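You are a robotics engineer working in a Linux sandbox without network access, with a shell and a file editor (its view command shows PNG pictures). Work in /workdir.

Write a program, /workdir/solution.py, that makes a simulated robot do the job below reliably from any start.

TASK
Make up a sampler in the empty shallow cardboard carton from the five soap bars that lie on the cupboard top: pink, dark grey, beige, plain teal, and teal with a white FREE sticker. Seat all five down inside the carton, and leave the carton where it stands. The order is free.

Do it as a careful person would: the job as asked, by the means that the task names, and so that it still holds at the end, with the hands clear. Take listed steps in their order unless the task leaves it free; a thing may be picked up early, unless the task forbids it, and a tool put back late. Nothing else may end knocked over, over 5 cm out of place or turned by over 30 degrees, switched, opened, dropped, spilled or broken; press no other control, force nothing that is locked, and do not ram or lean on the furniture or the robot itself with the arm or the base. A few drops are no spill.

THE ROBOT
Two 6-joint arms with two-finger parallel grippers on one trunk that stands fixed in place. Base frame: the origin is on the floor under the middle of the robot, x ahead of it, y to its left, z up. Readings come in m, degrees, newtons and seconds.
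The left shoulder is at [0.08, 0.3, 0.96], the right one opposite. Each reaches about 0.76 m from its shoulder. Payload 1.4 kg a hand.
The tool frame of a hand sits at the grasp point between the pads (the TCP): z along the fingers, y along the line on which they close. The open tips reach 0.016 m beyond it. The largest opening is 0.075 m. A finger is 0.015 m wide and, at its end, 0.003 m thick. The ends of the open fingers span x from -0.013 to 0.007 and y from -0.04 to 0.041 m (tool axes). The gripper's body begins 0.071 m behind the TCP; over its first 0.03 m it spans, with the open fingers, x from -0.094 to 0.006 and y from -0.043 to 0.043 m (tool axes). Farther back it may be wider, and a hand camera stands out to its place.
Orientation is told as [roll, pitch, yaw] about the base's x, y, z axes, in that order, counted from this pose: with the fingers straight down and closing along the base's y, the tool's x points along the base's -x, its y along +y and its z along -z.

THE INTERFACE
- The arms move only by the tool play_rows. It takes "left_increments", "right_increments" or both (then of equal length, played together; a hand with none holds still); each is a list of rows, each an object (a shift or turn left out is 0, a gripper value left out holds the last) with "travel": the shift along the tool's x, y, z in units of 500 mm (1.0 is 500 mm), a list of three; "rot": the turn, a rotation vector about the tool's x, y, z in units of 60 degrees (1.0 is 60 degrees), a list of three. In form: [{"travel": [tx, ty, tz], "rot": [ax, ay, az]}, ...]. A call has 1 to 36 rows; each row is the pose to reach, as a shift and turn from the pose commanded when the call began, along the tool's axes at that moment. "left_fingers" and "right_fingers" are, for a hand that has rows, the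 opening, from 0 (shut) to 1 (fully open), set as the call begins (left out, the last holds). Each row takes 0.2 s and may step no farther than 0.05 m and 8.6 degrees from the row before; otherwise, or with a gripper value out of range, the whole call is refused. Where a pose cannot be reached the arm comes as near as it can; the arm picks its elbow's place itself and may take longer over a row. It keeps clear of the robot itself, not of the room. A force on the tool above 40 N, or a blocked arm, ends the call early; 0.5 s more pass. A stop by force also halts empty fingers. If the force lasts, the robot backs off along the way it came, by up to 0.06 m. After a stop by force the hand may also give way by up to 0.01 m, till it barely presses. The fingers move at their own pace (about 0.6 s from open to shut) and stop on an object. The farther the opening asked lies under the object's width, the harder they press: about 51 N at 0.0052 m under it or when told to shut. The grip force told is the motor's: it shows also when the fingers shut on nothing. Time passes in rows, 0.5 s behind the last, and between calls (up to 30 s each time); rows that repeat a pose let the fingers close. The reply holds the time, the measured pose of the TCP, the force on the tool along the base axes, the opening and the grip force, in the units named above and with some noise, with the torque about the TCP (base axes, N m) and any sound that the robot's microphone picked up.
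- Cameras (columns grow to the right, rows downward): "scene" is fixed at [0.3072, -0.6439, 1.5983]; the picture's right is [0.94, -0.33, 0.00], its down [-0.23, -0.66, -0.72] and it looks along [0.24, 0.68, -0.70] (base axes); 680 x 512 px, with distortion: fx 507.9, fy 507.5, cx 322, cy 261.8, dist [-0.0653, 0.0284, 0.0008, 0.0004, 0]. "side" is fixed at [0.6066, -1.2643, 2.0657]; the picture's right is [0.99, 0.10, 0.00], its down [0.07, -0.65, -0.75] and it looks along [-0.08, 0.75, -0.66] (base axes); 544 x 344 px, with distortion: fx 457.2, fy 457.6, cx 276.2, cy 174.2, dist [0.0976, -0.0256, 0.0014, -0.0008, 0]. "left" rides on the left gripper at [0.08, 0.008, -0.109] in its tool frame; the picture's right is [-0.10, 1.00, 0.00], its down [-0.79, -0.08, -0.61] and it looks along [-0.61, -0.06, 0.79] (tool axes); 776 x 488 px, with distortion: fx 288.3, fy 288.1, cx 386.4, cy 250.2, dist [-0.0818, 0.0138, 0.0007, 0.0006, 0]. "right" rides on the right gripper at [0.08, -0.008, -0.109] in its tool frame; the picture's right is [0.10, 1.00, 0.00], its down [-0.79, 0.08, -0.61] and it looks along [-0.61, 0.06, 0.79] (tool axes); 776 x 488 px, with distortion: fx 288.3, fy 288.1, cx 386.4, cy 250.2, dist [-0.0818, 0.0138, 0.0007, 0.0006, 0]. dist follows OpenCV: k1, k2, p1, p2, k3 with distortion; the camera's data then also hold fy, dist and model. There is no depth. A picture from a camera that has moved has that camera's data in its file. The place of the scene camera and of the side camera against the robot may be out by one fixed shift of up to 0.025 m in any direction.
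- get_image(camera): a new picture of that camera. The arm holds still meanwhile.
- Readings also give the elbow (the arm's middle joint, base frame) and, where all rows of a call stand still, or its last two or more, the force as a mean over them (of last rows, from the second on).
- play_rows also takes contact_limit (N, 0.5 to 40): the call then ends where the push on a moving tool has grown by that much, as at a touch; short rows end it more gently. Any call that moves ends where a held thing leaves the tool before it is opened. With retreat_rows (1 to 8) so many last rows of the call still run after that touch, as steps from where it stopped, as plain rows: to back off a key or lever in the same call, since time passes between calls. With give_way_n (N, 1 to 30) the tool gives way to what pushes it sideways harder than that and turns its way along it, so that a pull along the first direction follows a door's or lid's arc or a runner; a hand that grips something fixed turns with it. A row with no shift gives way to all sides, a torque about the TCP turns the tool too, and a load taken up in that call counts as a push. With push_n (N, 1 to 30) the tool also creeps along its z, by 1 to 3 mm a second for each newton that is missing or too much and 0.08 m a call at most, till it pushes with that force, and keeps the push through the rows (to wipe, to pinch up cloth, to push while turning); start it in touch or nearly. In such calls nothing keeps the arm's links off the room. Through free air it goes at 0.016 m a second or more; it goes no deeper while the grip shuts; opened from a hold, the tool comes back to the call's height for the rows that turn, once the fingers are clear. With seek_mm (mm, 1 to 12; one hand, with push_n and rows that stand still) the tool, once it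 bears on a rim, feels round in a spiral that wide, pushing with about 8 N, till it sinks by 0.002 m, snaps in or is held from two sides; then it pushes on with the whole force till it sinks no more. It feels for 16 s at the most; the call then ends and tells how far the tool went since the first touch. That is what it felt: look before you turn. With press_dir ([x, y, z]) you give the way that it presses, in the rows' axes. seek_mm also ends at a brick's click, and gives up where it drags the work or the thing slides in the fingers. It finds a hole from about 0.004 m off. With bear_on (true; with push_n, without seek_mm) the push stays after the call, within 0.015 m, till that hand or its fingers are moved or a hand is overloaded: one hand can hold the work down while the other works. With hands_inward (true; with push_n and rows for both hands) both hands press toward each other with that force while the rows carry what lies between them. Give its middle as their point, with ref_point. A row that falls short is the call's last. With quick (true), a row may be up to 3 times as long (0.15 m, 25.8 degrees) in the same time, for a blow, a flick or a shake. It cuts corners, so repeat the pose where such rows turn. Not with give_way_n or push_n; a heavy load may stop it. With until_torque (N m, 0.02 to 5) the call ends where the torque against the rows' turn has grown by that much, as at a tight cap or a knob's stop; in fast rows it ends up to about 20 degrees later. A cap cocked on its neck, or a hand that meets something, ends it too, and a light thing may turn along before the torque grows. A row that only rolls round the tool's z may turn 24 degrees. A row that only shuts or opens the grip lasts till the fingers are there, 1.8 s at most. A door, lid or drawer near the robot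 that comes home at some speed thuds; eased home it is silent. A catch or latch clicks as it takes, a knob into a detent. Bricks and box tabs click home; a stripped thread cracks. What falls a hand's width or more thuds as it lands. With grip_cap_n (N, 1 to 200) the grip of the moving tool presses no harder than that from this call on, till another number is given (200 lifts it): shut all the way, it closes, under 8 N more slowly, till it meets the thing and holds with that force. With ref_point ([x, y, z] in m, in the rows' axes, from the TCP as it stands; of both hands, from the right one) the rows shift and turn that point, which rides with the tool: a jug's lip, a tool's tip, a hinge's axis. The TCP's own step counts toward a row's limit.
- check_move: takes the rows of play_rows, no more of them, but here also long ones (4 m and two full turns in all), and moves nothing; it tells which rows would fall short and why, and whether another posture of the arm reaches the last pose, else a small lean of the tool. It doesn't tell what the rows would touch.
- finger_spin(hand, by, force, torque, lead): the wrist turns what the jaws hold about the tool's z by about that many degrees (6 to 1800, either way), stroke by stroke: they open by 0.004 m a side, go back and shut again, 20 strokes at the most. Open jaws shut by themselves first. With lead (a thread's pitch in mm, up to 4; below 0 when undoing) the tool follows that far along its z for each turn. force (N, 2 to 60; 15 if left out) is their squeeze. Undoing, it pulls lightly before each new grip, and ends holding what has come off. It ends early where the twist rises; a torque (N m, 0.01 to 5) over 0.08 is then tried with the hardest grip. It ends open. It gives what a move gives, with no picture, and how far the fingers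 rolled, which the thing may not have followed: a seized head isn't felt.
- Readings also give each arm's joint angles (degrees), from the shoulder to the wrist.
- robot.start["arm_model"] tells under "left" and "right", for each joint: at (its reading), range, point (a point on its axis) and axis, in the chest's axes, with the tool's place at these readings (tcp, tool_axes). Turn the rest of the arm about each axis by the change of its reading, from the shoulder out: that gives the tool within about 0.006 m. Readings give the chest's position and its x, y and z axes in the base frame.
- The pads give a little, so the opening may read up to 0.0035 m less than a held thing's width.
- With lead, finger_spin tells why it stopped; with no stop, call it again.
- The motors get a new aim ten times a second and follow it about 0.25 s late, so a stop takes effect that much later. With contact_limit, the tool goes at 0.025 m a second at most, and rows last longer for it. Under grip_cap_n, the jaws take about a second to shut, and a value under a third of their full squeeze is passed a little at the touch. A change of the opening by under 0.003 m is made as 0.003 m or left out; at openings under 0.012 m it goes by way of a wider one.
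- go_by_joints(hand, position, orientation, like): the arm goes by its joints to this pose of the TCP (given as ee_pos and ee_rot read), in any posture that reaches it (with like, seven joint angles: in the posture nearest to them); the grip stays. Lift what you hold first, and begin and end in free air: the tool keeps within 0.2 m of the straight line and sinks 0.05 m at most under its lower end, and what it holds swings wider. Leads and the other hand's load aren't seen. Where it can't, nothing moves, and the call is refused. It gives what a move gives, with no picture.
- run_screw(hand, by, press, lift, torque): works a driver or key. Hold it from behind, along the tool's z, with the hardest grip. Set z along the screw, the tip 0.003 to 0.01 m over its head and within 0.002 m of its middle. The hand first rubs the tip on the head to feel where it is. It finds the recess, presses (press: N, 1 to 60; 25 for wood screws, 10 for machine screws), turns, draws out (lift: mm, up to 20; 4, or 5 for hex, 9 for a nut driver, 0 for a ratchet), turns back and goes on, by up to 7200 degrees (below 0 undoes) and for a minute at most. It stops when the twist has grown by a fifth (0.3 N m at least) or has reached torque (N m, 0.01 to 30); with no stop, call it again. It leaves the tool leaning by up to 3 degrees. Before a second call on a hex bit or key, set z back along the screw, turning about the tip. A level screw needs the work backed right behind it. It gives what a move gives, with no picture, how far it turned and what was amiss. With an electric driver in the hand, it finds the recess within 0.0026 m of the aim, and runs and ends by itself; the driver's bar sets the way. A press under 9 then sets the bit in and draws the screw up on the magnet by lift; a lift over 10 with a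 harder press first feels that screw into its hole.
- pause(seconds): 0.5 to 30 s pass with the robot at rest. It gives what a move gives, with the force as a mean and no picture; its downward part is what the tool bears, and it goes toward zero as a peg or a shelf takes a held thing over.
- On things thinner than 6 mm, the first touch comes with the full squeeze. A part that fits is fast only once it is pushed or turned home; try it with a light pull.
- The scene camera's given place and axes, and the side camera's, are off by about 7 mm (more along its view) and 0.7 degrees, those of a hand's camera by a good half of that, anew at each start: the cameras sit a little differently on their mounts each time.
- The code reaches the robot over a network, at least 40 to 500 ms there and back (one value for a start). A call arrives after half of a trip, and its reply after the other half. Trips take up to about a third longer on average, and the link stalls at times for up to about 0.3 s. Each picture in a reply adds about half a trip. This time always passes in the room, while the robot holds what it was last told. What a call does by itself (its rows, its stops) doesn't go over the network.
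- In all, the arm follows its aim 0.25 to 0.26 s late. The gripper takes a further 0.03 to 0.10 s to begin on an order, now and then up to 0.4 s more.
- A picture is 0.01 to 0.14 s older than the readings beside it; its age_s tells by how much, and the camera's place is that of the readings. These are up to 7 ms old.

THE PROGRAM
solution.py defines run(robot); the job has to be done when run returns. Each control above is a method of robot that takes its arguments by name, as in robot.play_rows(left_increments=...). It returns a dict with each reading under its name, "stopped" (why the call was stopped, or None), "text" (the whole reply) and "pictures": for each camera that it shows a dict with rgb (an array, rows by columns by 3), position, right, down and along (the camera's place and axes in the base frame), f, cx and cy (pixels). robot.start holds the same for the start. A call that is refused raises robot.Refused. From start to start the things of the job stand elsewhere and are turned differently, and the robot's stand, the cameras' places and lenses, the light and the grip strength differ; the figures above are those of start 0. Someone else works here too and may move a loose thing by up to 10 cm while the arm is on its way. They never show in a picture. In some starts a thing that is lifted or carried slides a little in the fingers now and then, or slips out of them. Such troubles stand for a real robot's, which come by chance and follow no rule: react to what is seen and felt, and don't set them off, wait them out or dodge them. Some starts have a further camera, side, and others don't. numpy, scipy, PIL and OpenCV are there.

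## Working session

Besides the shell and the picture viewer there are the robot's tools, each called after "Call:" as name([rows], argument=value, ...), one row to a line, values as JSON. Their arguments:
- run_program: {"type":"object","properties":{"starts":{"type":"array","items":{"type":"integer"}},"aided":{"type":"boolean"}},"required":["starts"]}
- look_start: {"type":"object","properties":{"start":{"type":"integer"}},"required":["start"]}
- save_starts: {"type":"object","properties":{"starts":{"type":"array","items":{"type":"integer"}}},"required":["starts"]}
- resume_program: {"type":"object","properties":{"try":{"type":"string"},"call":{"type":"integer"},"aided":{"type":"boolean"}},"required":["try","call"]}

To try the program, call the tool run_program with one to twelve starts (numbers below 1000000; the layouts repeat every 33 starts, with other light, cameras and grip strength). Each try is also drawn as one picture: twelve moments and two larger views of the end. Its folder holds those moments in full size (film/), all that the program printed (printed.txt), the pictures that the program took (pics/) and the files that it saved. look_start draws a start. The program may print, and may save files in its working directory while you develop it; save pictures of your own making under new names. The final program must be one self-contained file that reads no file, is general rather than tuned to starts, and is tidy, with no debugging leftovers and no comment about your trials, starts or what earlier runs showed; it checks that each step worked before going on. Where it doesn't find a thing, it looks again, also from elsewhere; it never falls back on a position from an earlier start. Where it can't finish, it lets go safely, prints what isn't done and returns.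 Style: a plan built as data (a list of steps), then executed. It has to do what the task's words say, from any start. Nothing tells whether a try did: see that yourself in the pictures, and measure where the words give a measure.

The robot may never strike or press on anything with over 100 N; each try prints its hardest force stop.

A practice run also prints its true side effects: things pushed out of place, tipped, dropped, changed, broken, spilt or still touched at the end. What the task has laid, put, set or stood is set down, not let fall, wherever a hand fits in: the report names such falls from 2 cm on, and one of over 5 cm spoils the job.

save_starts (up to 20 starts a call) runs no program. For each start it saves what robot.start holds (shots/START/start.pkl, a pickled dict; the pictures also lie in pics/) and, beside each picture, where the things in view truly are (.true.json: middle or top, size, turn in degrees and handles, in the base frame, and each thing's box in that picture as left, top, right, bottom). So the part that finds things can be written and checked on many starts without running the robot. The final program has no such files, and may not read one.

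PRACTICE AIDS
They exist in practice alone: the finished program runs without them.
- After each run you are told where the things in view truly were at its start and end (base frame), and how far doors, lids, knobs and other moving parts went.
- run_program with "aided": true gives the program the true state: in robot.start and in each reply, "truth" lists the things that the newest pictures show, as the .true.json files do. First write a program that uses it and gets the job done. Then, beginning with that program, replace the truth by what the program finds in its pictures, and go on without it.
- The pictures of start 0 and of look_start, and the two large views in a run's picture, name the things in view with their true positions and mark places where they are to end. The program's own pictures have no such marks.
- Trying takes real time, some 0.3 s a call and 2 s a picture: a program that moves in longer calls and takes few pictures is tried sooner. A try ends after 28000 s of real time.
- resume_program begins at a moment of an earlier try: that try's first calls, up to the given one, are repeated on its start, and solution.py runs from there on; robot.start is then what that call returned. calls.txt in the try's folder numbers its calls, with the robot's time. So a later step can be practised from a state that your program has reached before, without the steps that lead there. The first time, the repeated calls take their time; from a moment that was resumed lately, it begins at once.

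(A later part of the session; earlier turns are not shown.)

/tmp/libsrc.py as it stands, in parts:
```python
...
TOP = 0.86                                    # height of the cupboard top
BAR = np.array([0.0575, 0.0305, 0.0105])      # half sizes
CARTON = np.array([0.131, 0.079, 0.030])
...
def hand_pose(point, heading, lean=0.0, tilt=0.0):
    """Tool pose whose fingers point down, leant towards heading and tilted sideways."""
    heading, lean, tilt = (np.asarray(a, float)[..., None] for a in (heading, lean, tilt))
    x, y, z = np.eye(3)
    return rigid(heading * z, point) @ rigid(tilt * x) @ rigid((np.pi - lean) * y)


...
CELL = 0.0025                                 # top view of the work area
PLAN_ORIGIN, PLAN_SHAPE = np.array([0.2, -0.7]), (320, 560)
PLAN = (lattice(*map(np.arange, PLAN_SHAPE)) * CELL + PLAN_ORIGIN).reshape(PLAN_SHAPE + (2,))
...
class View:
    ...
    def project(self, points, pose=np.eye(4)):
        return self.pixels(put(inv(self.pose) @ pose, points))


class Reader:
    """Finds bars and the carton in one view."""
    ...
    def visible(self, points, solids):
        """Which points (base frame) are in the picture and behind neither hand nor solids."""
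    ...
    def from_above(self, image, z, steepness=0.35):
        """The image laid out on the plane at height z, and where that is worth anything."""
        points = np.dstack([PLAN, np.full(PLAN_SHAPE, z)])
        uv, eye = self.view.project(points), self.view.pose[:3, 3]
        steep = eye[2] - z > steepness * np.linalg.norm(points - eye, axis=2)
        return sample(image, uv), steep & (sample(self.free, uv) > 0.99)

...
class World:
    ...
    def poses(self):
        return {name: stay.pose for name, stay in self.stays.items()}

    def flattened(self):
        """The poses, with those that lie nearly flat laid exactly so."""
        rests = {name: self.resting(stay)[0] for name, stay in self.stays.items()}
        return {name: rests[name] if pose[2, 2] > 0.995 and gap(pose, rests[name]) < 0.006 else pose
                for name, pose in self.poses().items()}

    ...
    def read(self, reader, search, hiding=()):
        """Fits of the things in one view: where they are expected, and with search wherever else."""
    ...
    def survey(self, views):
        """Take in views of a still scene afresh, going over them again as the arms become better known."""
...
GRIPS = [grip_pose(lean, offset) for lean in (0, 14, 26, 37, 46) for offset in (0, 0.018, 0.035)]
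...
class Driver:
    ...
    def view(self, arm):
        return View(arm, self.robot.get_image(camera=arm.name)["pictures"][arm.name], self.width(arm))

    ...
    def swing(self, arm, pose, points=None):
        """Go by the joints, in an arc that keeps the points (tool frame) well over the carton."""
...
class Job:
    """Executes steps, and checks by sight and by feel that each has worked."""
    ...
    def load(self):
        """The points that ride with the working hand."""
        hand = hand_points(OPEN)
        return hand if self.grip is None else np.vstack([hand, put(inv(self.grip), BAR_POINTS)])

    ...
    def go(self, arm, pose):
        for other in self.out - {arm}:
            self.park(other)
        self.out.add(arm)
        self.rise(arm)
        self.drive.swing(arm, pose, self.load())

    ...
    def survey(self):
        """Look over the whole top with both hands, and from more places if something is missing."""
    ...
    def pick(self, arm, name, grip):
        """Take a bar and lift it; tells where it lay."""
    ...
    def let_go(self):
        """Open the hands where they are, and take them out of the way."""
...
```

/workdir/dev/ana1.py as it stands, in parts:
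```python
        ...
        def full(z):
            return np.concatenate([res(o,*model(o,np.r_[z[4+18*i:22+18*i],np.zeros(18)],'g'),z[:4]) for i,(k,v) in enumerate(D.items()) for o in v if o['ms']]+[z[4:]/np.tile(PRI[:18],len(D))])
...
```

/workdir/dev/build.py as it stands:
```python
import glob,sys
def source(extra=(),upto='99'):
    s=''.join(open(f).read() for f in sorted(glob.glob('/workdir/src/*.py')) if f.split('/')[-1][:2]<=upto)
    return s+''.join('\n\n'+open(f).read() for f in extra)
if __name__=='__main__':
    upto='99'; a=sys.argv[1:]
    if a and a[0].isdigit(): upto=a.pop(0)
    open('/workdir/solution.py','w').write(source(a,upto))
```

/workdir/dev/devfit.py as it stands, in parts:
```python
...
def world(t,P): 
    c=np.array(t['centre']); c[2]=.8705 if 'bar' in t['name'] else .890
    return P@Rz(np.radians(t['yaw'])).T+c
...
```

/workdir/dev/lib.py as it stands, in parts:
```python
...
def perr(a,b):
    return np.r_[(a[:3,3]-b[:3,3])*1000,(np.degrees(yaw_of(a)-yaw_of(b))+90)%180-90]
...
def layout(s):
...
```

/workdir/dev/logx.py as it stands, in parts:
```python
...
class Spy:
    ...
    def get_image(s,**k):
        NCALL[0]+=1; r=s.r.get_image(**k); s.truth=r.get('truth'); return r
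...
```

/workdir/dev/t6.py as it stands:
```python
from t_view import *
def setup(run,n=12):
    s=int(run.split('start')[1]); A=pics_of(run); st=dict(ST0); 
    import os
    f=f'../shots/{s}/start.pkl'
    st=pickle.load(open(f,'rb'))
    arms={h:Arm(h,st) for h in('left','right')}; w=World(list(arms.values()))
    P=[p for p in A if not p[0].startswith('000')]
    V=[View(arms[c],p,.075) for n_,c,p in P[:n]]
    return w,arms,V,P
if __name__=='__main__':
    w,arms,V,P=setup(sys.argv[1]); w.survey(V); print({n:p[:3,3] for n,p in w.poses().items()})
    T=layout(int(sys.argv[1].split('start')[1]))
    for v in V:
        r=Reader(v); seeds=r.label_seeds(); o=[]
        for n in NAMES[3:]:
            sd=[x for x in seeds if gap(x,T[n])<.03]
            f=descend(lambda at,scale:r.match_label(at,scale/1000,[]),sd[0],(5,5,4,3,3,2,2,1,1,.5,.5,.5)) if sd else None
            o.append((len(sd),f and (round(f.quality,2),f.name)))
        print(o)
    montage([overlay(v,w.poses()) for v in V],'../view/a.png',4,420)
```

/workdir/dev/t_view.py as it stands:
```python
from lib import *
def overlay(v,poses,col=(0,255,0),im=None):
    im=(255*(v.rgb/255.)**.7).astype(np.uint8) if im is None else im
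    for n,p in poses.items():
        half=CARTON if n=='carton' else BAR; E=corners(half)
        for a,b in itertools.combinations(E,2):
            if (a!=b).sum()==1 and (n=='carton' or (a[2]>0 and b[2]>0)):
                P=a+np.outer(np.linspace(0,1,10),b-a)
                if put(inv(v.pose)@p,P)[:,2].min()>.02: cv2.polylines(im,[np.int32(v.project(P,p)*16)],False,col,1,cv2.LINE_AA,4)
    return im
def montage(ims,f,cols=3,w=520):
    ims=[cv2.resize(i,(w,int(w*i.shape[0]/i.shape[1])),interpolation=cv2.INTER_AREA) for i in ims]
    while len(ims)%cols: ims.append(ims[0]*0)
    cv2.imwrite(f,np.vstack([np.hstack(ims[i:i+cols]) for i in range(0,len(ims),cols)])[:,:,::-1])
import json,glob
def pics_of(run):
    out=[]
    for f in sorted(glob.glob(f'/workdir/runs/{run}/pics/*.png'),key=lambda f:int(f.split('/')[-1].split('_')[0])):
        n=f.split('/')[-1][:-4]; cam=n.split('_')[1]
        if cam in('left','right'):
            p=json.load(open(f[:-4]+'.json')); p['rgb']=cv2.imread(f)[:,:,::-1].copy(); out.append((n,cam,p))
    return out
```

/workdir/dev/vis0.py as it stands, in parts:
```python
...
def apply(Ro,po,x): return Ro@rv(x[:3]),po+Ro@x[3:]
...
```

```bash
cd /workdir/dev; mkdir -p cache; cat > t12.py <<'E'
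from t6 import *
for run in sys.argv[1:]:
    w,arms,V,P=setup(run); t=time.time(); w.survey(V); pickle.dump((w,V),open(f'cache/w_{run}.pkl','wb'))
    T=layout(int(run.split('start')[1])); ps=w.poses()
    print(run,'%.0fs'%(time.time()-t),len(ps),[np.round(min((perr(p,q) for q in T.values()),key=lambda e:np.linalg.norm(e[:2]))).astype(int).tolist() for n,p in ps.items()],flush=True)
E
(OMP_NUM_THREADS=1 python3 t12.py 011_start1 011_start3 011_start5 011_start7 009_start0 > /tmp/a.txt 2>&1 &  OMP_NUM_THREADS=1 python3 t12.py 011_start10 011_start16 011_start17 011_start19 009_start2 > /tmp/b.txt 2>&1; wait); cat /tmp/a.txt /tmp/b.txt
cat > t11.py <<'E'
from t6 import *
ims=[]
for f in sorted(glob.glob('cache/w_*.pkl'))[:9]:
    w,V=pickle.load(open(f,'rb'))
    st=[]
    for v in V:
        r=Reader(v); im,ok=r.from_above(np.float32(v.rgb),TOP,.25); im[~ok]=np.nan; st.append(im)
    m=np.nan_to_num(np.nanmedian(st,0)); ims.append((255*(m[::-1,::-1]/255)**.7).astype(np.uint8))
montage(ims,'../view/a.png',3,560)
E
python3 t11.py 2>&1 | tail -3
```

```text
011_start1 18s 6 [[-3, 3, 0, 0], [-4, 4, 0, 1], [-4, 4, 0, 0], [-3, 4, 0, 0], [-3, 3, 0, 0], [-4, 3, 0, 0]]
011_start3 18s 6 [[2, 0, 0, 0], [3, 0, 0, 0], [2, 0, 0, 1], [4, 0, 0, 0], [3, -1, 0, 1], [1, -1, 0, 0]]
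011_start5 17s 6 [[7, 0, 0, 0], [7, 1, 0, 0], [10, -1, 0, -1], [10, 0, 0, -1], [10, 0, 0, -1], [9, -1, -1, 0]]
011_start7 17s 6 [[4, 8, 0, 1], [11, 7, 0, 1], [5, 6, 0, 0], [9, 7, 0, 0], [7, 7, 0, 0], [3, 5, 0, 0]]
009_start0 17s 6 [[1, -4, 0, -1], [-5, -3, 0, -1], [2, -1, 0, 0], [-1, -3, 0, -1], [3, -3, 0, -1], [-5, -1, 0, -1]]
011_start10 18s 6 [[5, 1, 0, 0], [6, 0, 0, 0], [5, 1, 0, 0], [5, 0, 0, 0], [6, 0, 0, 1], [6, 1, 0, 0]]
011_start16 17s 6 [[5, -4, 0, -1], [9, -6, 0, -1], [9, -5, 0, -1], [4, -6, 0, -1], [9, -6, 0, 0], [8, -6, 0, 0]]
011_start17 16s 6 [[0, -5, 0, 0], [0, -4, 0, 0], [-4, -4, 0, 0], [1, -4, 0, 0], [-5, -3, 0, -1], [-2, -5, 0, -1]]
011_start19 17s 6 [[8, 3, 0, 1], [7, 3, 0, 0], [8, 2, -1, 0], [8, 3, 0, 0], [9, 1, 0, 1], [8, 3, 0, 1]]
009_start2 17s 6 [[0, 7, 0, 0], [0, 7, 0, 0], [-1, 7, 0, 0], [5, 7, 0, 1], [4, 6, 0, 0], [1, 6, 0, 0]]
/workdir/dev/t11.py:8: RuntimeWarning: All-NaN slice encountered
  m=np.nan_to_num(np.nanmedian(st,0)); ims.append((255*(m[::-1,::-1]/255)**.7).astype(np.uint8))
```

View /workdir/view/a.png

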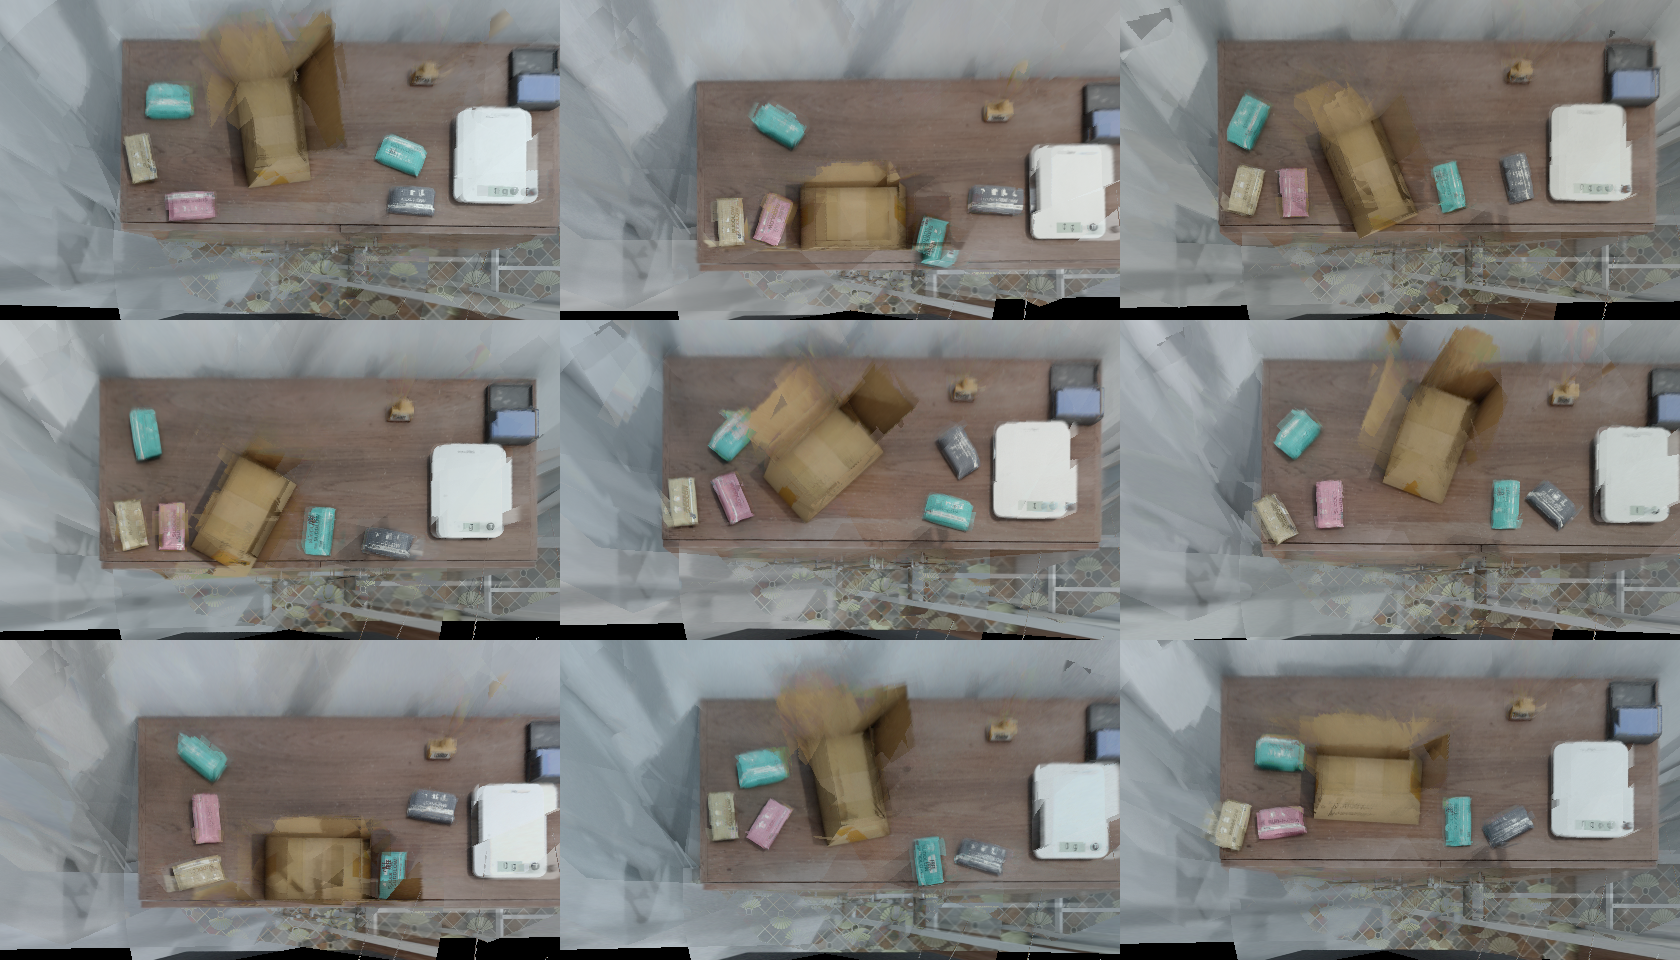

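```bash
cd /workdir/dev; cat > x6.py <<'E'
def run(robot):
    job = Job(robot)
    job.survey()
    L, R = job.world.arms
    job.things = job.world.flattened()
    job.pick(R, "stickered teal", GRIPS[0])
    job.go(L, hand_pose((0.42, 0.16, 1.0), np.radians(-60), np.radians(60)))
    for lean in (60, 85):
        job.drive.swing(R, hand_pose((0.50, -0.02, 1.08), np.radians(65), np.radians(lean)), job.load())
        job.drive.view(L)
    robot.get_image(camera="scene")
E
python3 build.py x6.py
```

```text
(no output)
```

Call:
run_program(starts=[1], aided=true)

```text
start 1: the program crashed; ended at 43 s after 30 calls; force stops 0; side effects: none; picture: runs/012_start1/film.png
truly, at the start (base frame, m): soap bar middle [0.512, 0.26, 0.87], turned -177.0 degrees; soap carton middle [0.556, 0.073, 0.891], turned 22.0 degrees; soap bar middle [0.549, -0.297, 0.87], turned 13.0 degrees; soap bar middle [0.518, 0.374, 0.87], turned -15.0 degrees; soap bar middle [0.681, 0.368, 0.87], turned -26.0 degrees; stickered soap bar middle [0.527, -0.132, 0.87], turned 12.0 degrees; right cupboard door middle [0.431, -0.374, 0.67], turned to 0.0 degrees (shut 0.0, open 108.0); kitchen scale tare button middle [0.514, -0.515, 0.879], slid to -0.0 (shut 0.0, open 0.002); kitchen scale middle [0.6, -0.46, 0.869], turned -90.0 degrees; rubber stamp middle [0.802, -0.3, 0.899], turned -90.0 degrees
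truly, at the end (base frame, m): soap bar middle [0.512, 0.26, 0.87], turned -177.0 degrees; soap carton middle [0.556, 0.073, 0.891], turned 22.0 degrees; soap bar middle [0.549, -0.297, 0.87], turned 13.0 degrees; soap bar middle [0.518, 0.374, 0.87], turned -15.0 degrees; soap bar middle [0.681, 0.368, 0.87], turned -26.0 degrees; stickered soap bar middle [0.527, -0.132, 0.87], turned 12.0 degrees; kitchen scale middle [0.6, -0.46, 0.869], turned -90.0 degrees; kitchen scale tare button middle [0.514, -0.515, 0.879], slid to -0.0 (shut 0.0, open 0.002); rubber stamp middle [0.802, -0.3, 0.899], turned -90.0 degrees
truly, parts that move: right cupboard door turns from 0 (shut) to 108 (open) degrees: 0 at the start, 0 to 0 on the way, 0 at the end; kitchen scale tare button slides from 0 (shut) to 2 (open) mm: -0 at the start, -0 to -0 on the way, -0 at the end; left cupboard door turns from 0 (shut) to 108 (open) degrees: 0 at the start, 0 to 0 on the way, 0 at the end
Traceback (most recent call last):
  File "solution.py", line 1571, in run
    job.pick(R, "stickered teal", GRIPS[0])
    ~~~~~~~~^^^^^^^^^^^^^^^^^^^^^^^^^^^^^^^
  File "solution.py", line 1436, in pick
    self.over(arm, aim())
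                   ~~~^^
  File "solution.py", line 1434, in aim
    return feasible(pick_option(arm, grip, self.things[name], self.others(name), DOING), f"take the {name} bar")
  File "solution.py", line 1315, in feasible
    raise Outdated(f"there is no way to {what}")
<run_path>.Outdated: there is no way to take the stickered teal bar
```

```bash
cd /workdir/dev; ls ../runs/012_start1/pics/*.png | tail -4; python3 - <<'E'
import glob,cv2,numpy as np
f=sorted(glob.glob('/workdir/runs/012_start1/pics/*left.png'))[-2:]
cv2.imwrite('../view/a.png',np.hstack([(255*(cv2.imread(x)/255)**.7).astype(np.uint8) for x in f]))
E
```

```text
../runs/012_start1/pics/030_right.png
../runs/012_start1/pics/032_right.png
../runs/012_start1/pics/034_right.png
../runs/012_start1/pics/037_right.png
```

View /workdir/view/a.png

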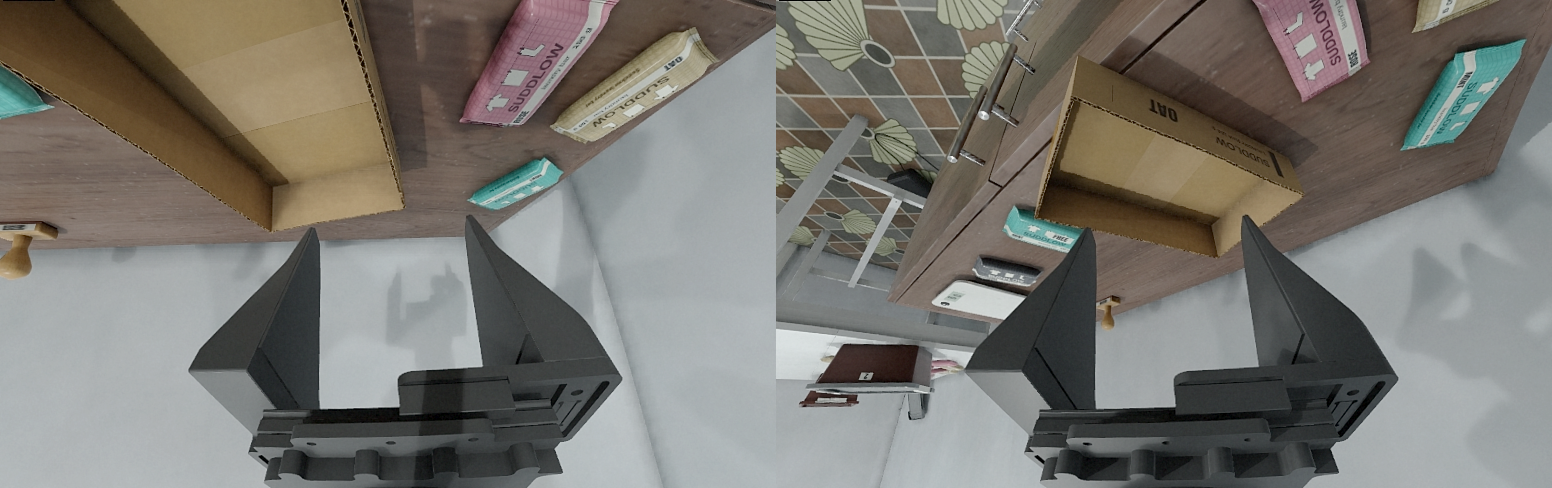

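```bash
cd /workdir/dev; sed -i 's/GRIPS\[0\]/GRIPS[6]/; s/(60, 85)/(75, 100)/' x6.py; python3 build.py x6.py
```

```text
(no output)
```

Call:
resume_program(try="012_start1", call=1, aided=true)

```text
start 1: the program crashed; ended at 2 s after 0 calls; force stops 0; side effects: none; picture: runs/013_start1/film.png
truly, at the start (base frame, m): soap bar middle [0.512, 0.26, 0.87], turned -177.0 degrees; soap carton middle [0.556, 0.073, 0.891], turned 22.0 degrees; soap bar middle [0.549, -0.297, 0.87], turned 13.0 degrees; soap bar middle [0.518, 0.374, 0.87], turned -15.0 degrees; soap bar middle [0.681, 0.368, 0.87], turned -26.0 degrees; stickered soap bar middle [0.527, -0.132, 0.87], turned 12.0 degrees; right cupboard door middle [0.431, -0.374, 0.67], turned to 0.0 degrees (shut 0.0, open 108.0); kitchen scale tare button middle [0.514, -0.515, 0.879], slid to -0.0 (shut 0.0, open 0.002); kitchen scale middle [0.6, -0.46, 0.869], turned -90.0 degrees; rubber stamp middle [0.802, -0.3, 0.899], turned -90.0 degrees
truly, at the end (base frame, m): soap bar middle [0.512, 0.26, 0.87], turned -177.0 degrees; soap carton middle [0.556, 0.073, 0.891], turned 22.0 degrees; soap bar middle [0.549, -0.297, 0.87], turned 13.0 degrees; soap bar middle [0.518, 0.374, 0.87], turned -15.0 degrees; soap bar middle [0.681, 0.368, 0.87], turned -26.0 degrees; stickered soap bar middle [0.527, -0.132, 0.87], turned 12.0 degrees; kitchen scale tare button middle [0.514, -0.515, 0.879], slid to -0.0 (shut 0.0, open 0.002); kitchen scale middle [0.6, -0.46, 0.869], turned -90.0 degrees; right cupboard door middle [0.431, -0.374, 0.67], turned to 0.0 degrees (shut 0.0, open 108.0); rubber stamp middle [0.802, -0.3, 0.899], turned -90.0 degrees
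truly, parts that move: right cupboard door turns from 0 (shut) to 108 (open) degrees: 0 at the start, 0 to 0 on the way, 0 at the end; kitchen scale tare button slides from 0 (shut) to 2 (open) mm: -0 at the start, -0 to -0 on the way, -0 at the end
Traceback (most recent call last):
  File "solution.py", line 1567, in run
    job = Job(robot)
  File "solution.py", line 1324, in __init__
    self.world = World([Arm(name, robot.start) for name in ("left", "right")])
                        ~~~^^^^^^^^^^^^^^^^^^^
  File "solution.py", line 124, in __init__
    self.mount = inv(self.reading(start)) @ camera_pose(start["pictures"][name])
                                                        ~~~~~~~~~~~~~~~~~^^^^^^
KeyError: 'left'
```

```bash
cd /workdir/dev; d=$(ls -d ../runs/013*); ls $d/pics/*.png | tail -4; python3 - <<E
import glob,cv2,numpy as np
f=sorted(glob.glob('$d/pics/*left.png'))[-2:]
cv2.imwrite('../view/a.png',np.hstack([(255*(cv2.imread(x)/255)**.7).astype(np.uint8) for x in f]))
E
```

```text
ls: cannot access '../runs/013_start1/pics/*.png': No such file or directory
Traceback (most recent call last):
  File "<stdin>", line 3, in <module>
ValueError: need at least one array to concatenate
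```

View /workdir/view/a.png

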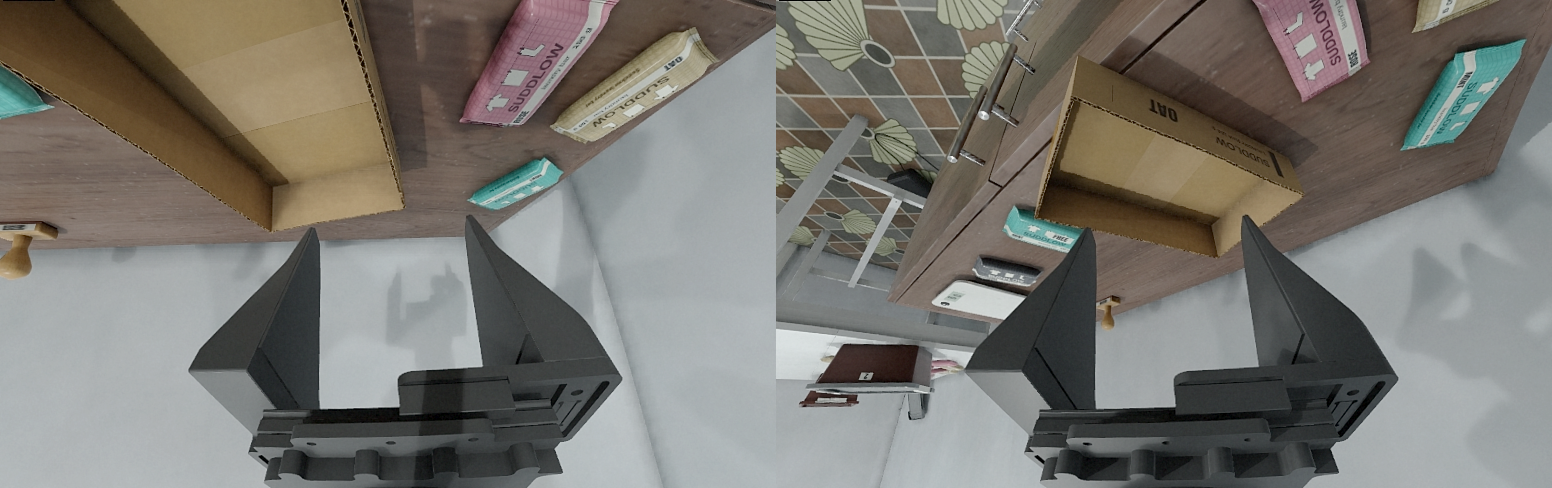

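Call:
run_program(starts=[1], aided=true)

```text
start 1: the program crashed; ended at 70 s after 40 calls; force stops 0; side effects: none; picture: runs/014_start1/film.png
truly, at the start (base frame, m): soap bar middle [0.512, 0.26, 0.87], turned -177.0 degrees; soap carton middle [0.556, 0.073, 0.891], turned 22.0 degrees; soap bar middle [0.549, -0.297, 0.87], turned 13.0 degrees; soap bar middle [0.518, 0.374, 0.87], turned -15.0 degrees; soap bar middle [0.681, 0.368, 0.87], turned -26.0 degrees; stickered soap bar middle [0.527, -0.132, 0.87], turned 12.0 degrees; right cupboard door middle [0.431, -0.374, 0.67], turned to 0.0 degrees (shut 0.0, open 108.0); kitchen scale tare button middle [0.514, -0.515, 0.879], slid to -0.0 (shut 0.0, open 0.002); kitchen scale middle [0.6, -0.46, 0.869], turned -90.0 degrees; rubber stamp middle [0.802, -0.3, 0.899], turned -90.0 degrees
truly, at the end (base frame, m): soap bar middle [0.512, 0.26, 0.87], turned -177.0 degrees; soap carton middle [0.556, 0.073, 0.891], turned 22.0 degrees; soap bar middle [0.549, -0.297, 0.87], turned 13.0 degrees; soap bar middle [0.518, 0.374, 0.87], turned -15.0 degrees; soap bar middle [0.681, 0.368, 0.87], turned -26.0 degrees; stickered soap bar middle [0.605, -0.071, 0.87], turned 16.0 degrees; rubber stamp middle [0.802, -0.3, 0.899], turned -90.0 degrees; kitchen scale middle [0.6, -0.46, 0.869], turned -90.0 degrees; right cupboard door middle [0.431, -0.374, 0.67], turned to 0.0 degrees (shut 0.0, open 108.0); left cupboard door middle [0.431, 0.174, 0.67], turned to 0.0 degrees (shut 0.0, open 108.0); kitchen scale tare button middle [0.514, -0.515, 0.879], slid to -0.0 (shut 0.0, open 0.002)
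truly, parts that move: right cupboard door turns from 0 (shut) to 108 (open) degrees: 0 at the start, 0 to 0 on the way, 0 at the end; kitchen scale tare button slides from 0 (shut) to 2 (open) mm: -0 at the start, -0 to -0 on the way, -0 at the end; left cupboard door turns from 0 (shut) to 108 (open) degrees: 0 at the start, 0 to 0 on the way, 0 at the end
Traceback (most recent call last):
  File "solution.py", line 1571, in run
    job.pick(R, "stickered teal", GRIPS[6])
    ~~~~~~~~^^^^^^^^^^^^^^^^^^^^^^^^^^^^^^^
  File "solution.py", line 1439, in pick
    bar, option = self.things[name], aim()
                                     ~~~^^
  File "solution.py", line 1434, in aim
    return feasible(pick_option(arm, grip, self.things[name], self.others(name), DOING), f"take the {name} bar")
  File "solution.py", line 1315, in feasible
    raise Outdated(f"there is no way to {what}")
<run_path>.Outdated: there is no way to take the stickered teal bar
```

```bash
cd /workdir/dev; d=$(ls -d ../runs/014*); ls $d/pics/*.png | tail -4; python3 - <<E
import glob,cv2,numpy as np
f=sorted(glob.glob('$d/pics/*left.png'))[-2:]
cv2.imwrite('../view/a.png',np.hstack([(255*(cv2.imread(x)/255)**.7).astype(np.uint8) for x in f]))
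E
```

```text
../runs/014_start1/pics/037_right.png
../runs/014_start1/pics/041_right.png
../runs/014_start1/pics/047_right.png
../runs/014_start1/pics/049_right.png
```

View /workdir/view/a.png

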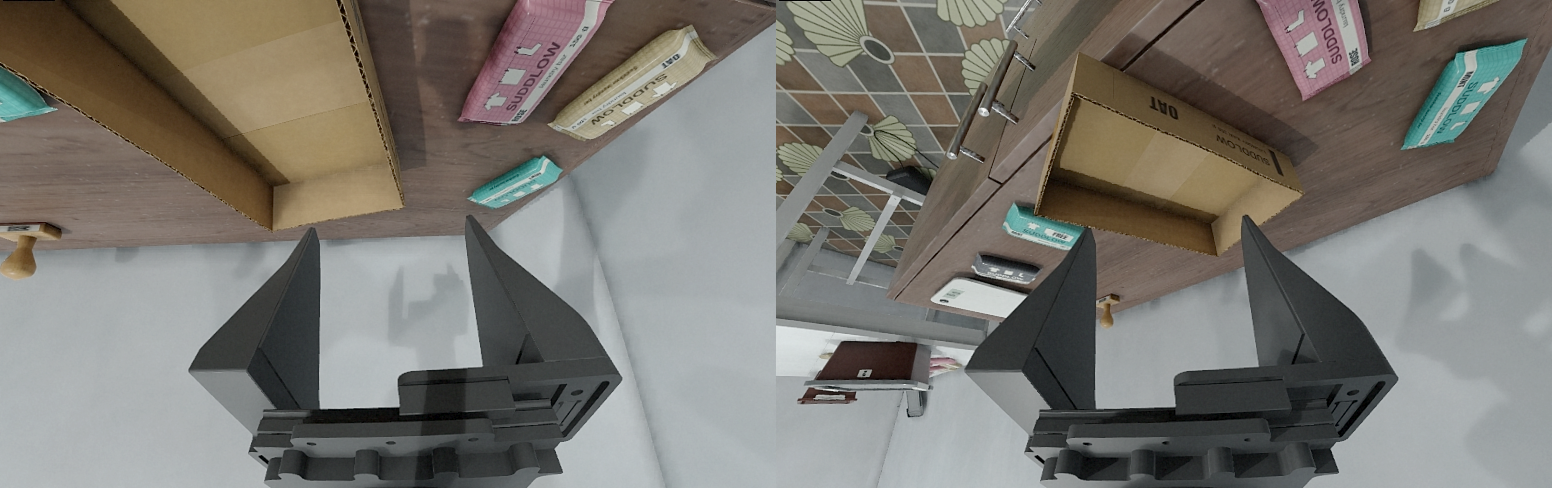

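```bash
cd /workdir/dev; python3 - <<'E'
s=open('x6.py').read()
s=s.replace('''    job.pick(R, "stickered teal", GRIPS[6])
''','''    for g in (6, 9, 12):
        try:
            job.pick(R, "dark grey", GRIPS[g]); break
        except Trouble: job.let_go()
''')
open('x6.py','w').write(s)
E
python3 build.py x6.py
```

```text
(no output)
```

Call:
run_program(starts=[1], aided=true)

```text
start 1: the program ran to its end; ended at 89 s after 51 calls; force stops 0; side effects: stock charcoal is still touched; picture: runs/015_start1/film.png
truly, at the start (base frame, m): soap bar middle [0.512, 0.26, 0.87], turned -177.0 degrees; soap carton middle [0.556, 0.073, 0.891], turned 22.0 degrees; soap bar middle [0.549, -0.297, 0.87], turned 13.0 degrees; soap bar middle [0.518, 0.374, 0.87], turned -15.0 degrees; soap bar middle [0.681, 0.368, 0.87], turned -26.0 degrees; stickered soap bar middle [0.527, -0.132, 0.87], turned 12.0 degrees; right cupboard door middle [0.431, -0.374, 0.67], turned to 0.0 degrees (shut 0.0, open 108.0); kitchen scale tare button middle [0.514, -0.515, 0.879], slid to -0.0 (shut 0.0, open 0.002); kitchen scale middle [0.6, -0.46, 0.869], turned -90.0 degrees; rubber stamp middle [0.802, -0.3, 0.899], turned -90.0 degrees
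truly, at the end (base frame, m): soap bar middle [0.512, 0.26, 0.87], turned -177.0 degrees; soap carton middle [0.556, 0.073, 0.891], turned 22.0 degrees; soap bar middle [0.512, -0.007, 1.086], turned 69.0 degrees; soap bar middle [0.518, 0.374, 0.87], turned -15.0 degrees; soap bar middle [0.681, 0.368, 0.87], turned -26.0 degrees; stickered soap bar middle [0.527, -0.132, 0.87], turned 12.0 degrees; left cupboard door middle [0.431, 0.174, 0.67], turned to 0.0 degrees (shut 0.0, open 108.0)
truly, parts that move: right cupboard door turns from 0 (shut) to 108 (open) degrees: 0 at the start, 0 to 0 on the way, 0 at the end; kitchen scale tare button slides from 0 (shut) to 2 (open) mm: -0 at the start, -0 to -0 on the way, -0 at the end; left cupboard door turns from 0 (shut) to 108 (open) degrees: 0 at the start, 0 to 0 on the way, 0 at the end
```

```bash
cd /workdir/dev; d=$(ls -d ../runs/015*); ls $d/pics/*.png | tail -4; python3 - <<E
import glob,cv2,numpy as np
f=sorted(glob.glob('$d/pics/*left.png'))[-2:]
cv2.imwrite('../view/a.png',np.hstack([(255*(cv2.imread(x)/255)**.7).astype(np.uint8) for x in f]))
E
```

```text
../runs/015_start1/pics/045_right.png
../runs/015_start1/pics/060_left.png
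../runs/015_start1/pics/062_left.png
../runs/015_start1/pics/063_scene.png
```

View /workdir/view/a.png

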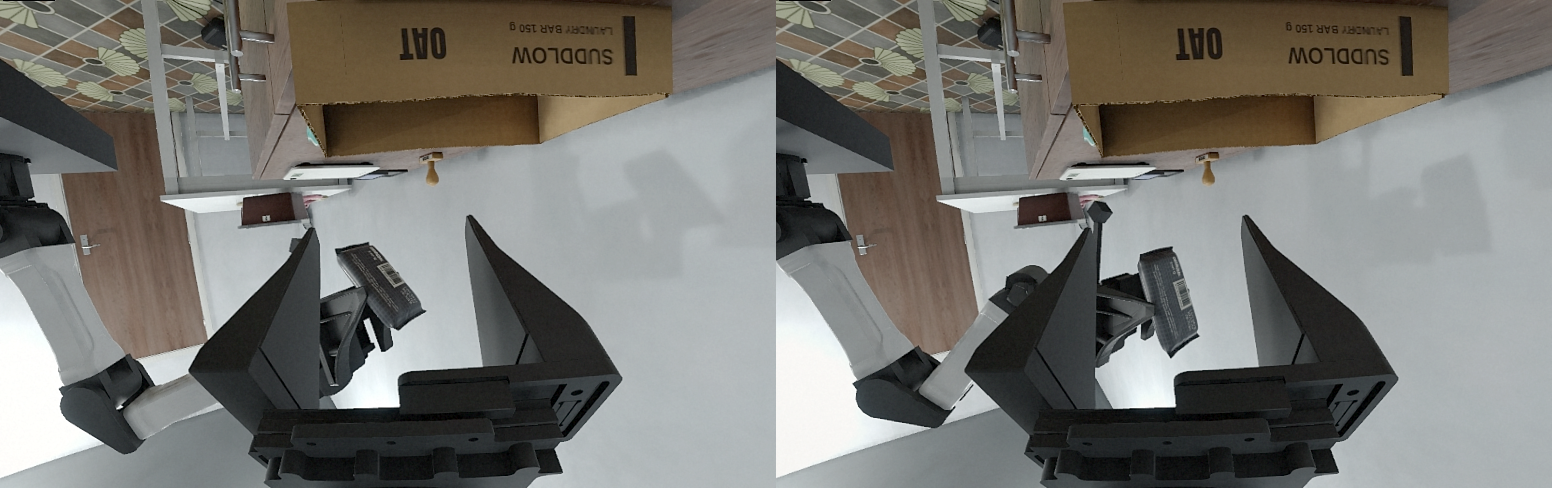

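```bash
cd /workdir/dev; cat > t11.py <<'E'
from t6 import *
import warnings; warnings.simplefilter('ignore')
ims=[]
pts=np.dstack([PLAN,np.full(PLAN_SHAPE,TOP)])
for f in sorted(glob.glob('cache/w_*.pkl'))[:9]:
    w,V=pickle.load(open(f,'rb')); t=time.time()
    st=[]; solids=[(p,(CARTON if n=='carton' else BAR)+0.006) for n,p in w.poses().items()]
    for v in V:
        r=Reader(v); im,ok=r.from_above(r.tint,TOP,.25); ok&=r.visible(pts,solids); im[~ok]=np.nan; st.append(im)
    known=cv2.fillConvexPoly(np.zeros(PLAN_SHAPE,np.uint8),np.int32((w.ground[:,0]-PLAN_ORIGIN)/CELL)[:,::-1].copy(),1)>0
    st=np.array(st); wood=np.nanmedian(st[:,known],axis=(0,1))
    off=np.nanmedian(np.linalg.norm(st-wood,axis=3),0)
    print(f,wood,np.nanpercentile(off[known],[50,90,99]),time.time()-t)
    im=cv2.applyColorMap(np.uint8(np.clip(np.nan_to_num(off)/0.3,0,1)*255),cv2.COLORMAP_TURBO)[...,::-1].copy(); im[np.isnan(off)]=0
    ims.append(im[::-1,::-1])
montage(ims,'../view/a.png',3,560)
E
python3 t11.py 2>&1 | tail -13
```

```text
cache/w_009_start0.pkl [0.24 0.14] [0.04 0.09 0.15] 2.186861515045166
cache/w_009_start2.pkl [0.22 0.13] [0.03 0.08 0.21] 2.0660390853881836
cache/w_011_start1.pkl [0.24 0.14] [0.03 0.1  0.19] 2.102051258087158
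cache/w_011_start10.pkl [0.22 0.13] [0.04 0.14 0.25] 2.085878372192383
cache/w_011_start16.pkl [0.24 0.14] [0.04 0.12 0.22] 2.09950852394104
cache/w_011_start17.pkl [0.23 0.13] [0.04 0.11 0.18] 2.1645779609680176
cache/w_011_start19.pkl [0.22 0.12] [0.03 0.07 0.15] 2.14361834526062
cache/w_011_start3.pkl [0.25 0.14] [0.05 0.1  0.16] 2.1868984699249268
cache/w_011_start5.pkl [0.24 0.14] [0.05 0.13 0.19] 2.135590076446533
```

View /workdir/view/a.png

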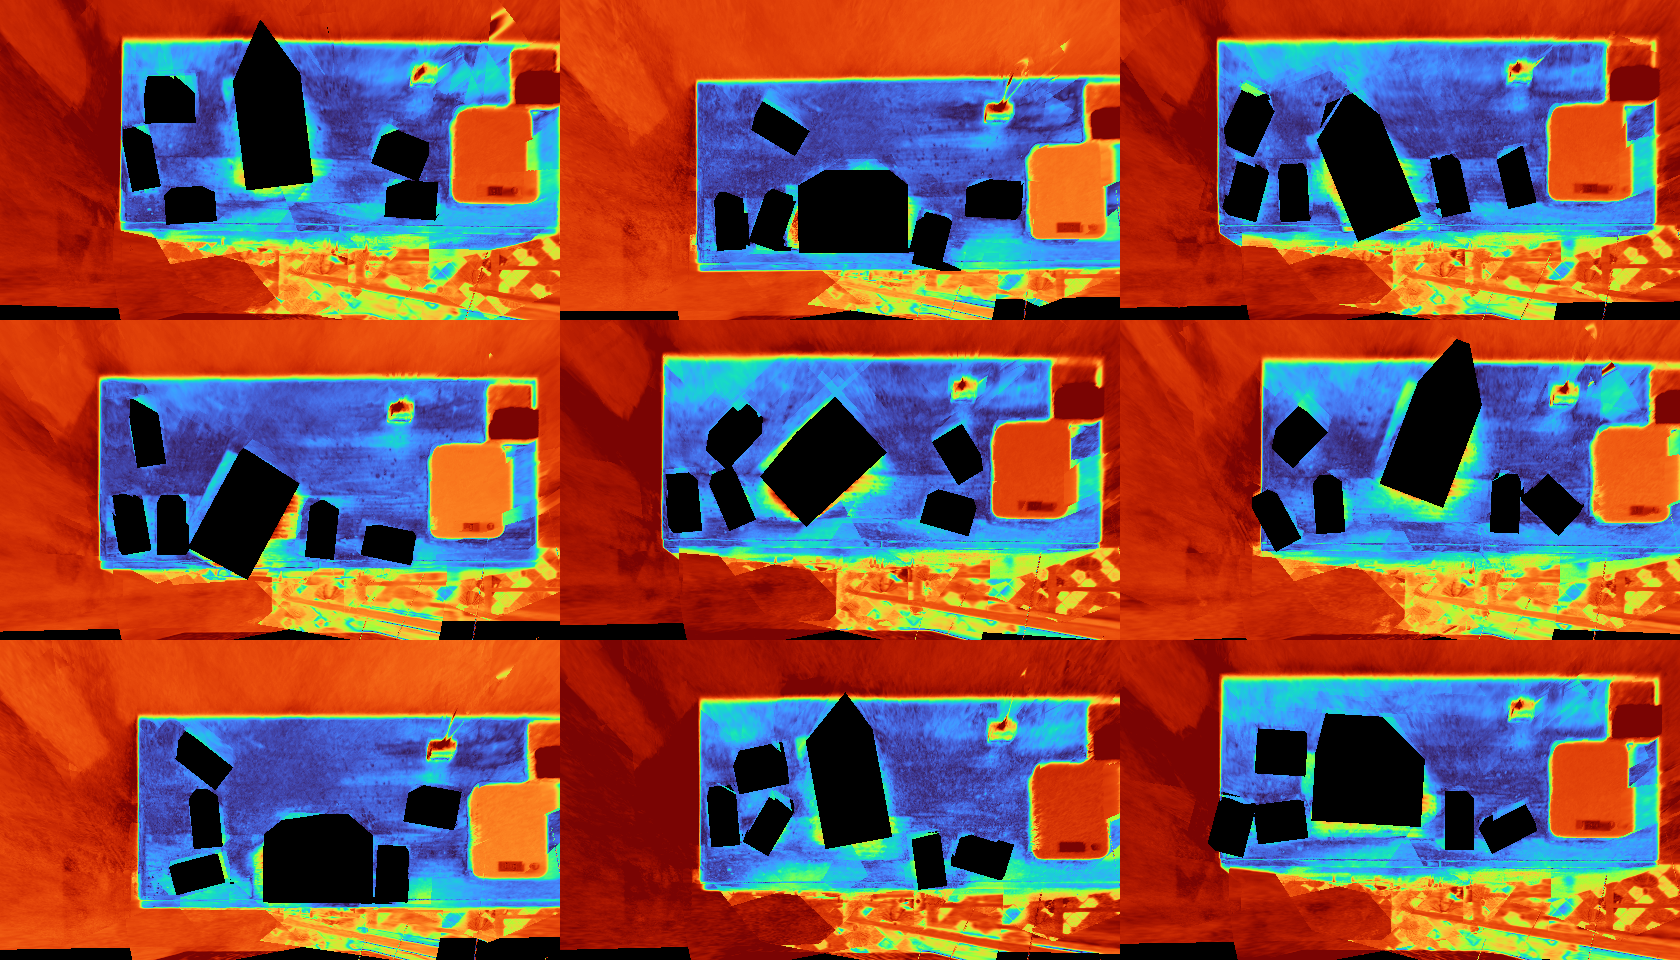

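```bash
cd /workdir/dev; cat > t11.py <<'E'
from t6 import *
w,V=pickle.load(open('cache/w_011_start5.pkl','rb'))
ims=[]
for k in (0,1,3,5):
    v=V[k]; im=(255*(v.rgb/255.)**.7).astype(np.uint8)
    g=cv2.cvtColor(v.rgb,cv2.COLOR_RGB2GRAY); im=cv2.cvtColor(cv2.createCLAHE(4,(4,4)).apply(g),cv2.COLOR_GRAY2RGB)
    for (x,y),col in zip(((.95,.5),(.95,.6),(.95,.7),(1.0,.8)),((255,0,0),(0,255,0),(0,0,255),(255,255,0))):
        P=np.c_[np.full(20,x),np.full(20,y),np.linspace(.6,1.5,20)]
        for u in v.project(P): cv2.circle(im,tuple(np.int32(u)),2,col,-1)
    ims.append(im)
montage(ims,'../view/a.png',2,776)
E
python3 t11.py 2>&1 | tail -13
```

```text
(no output)
```

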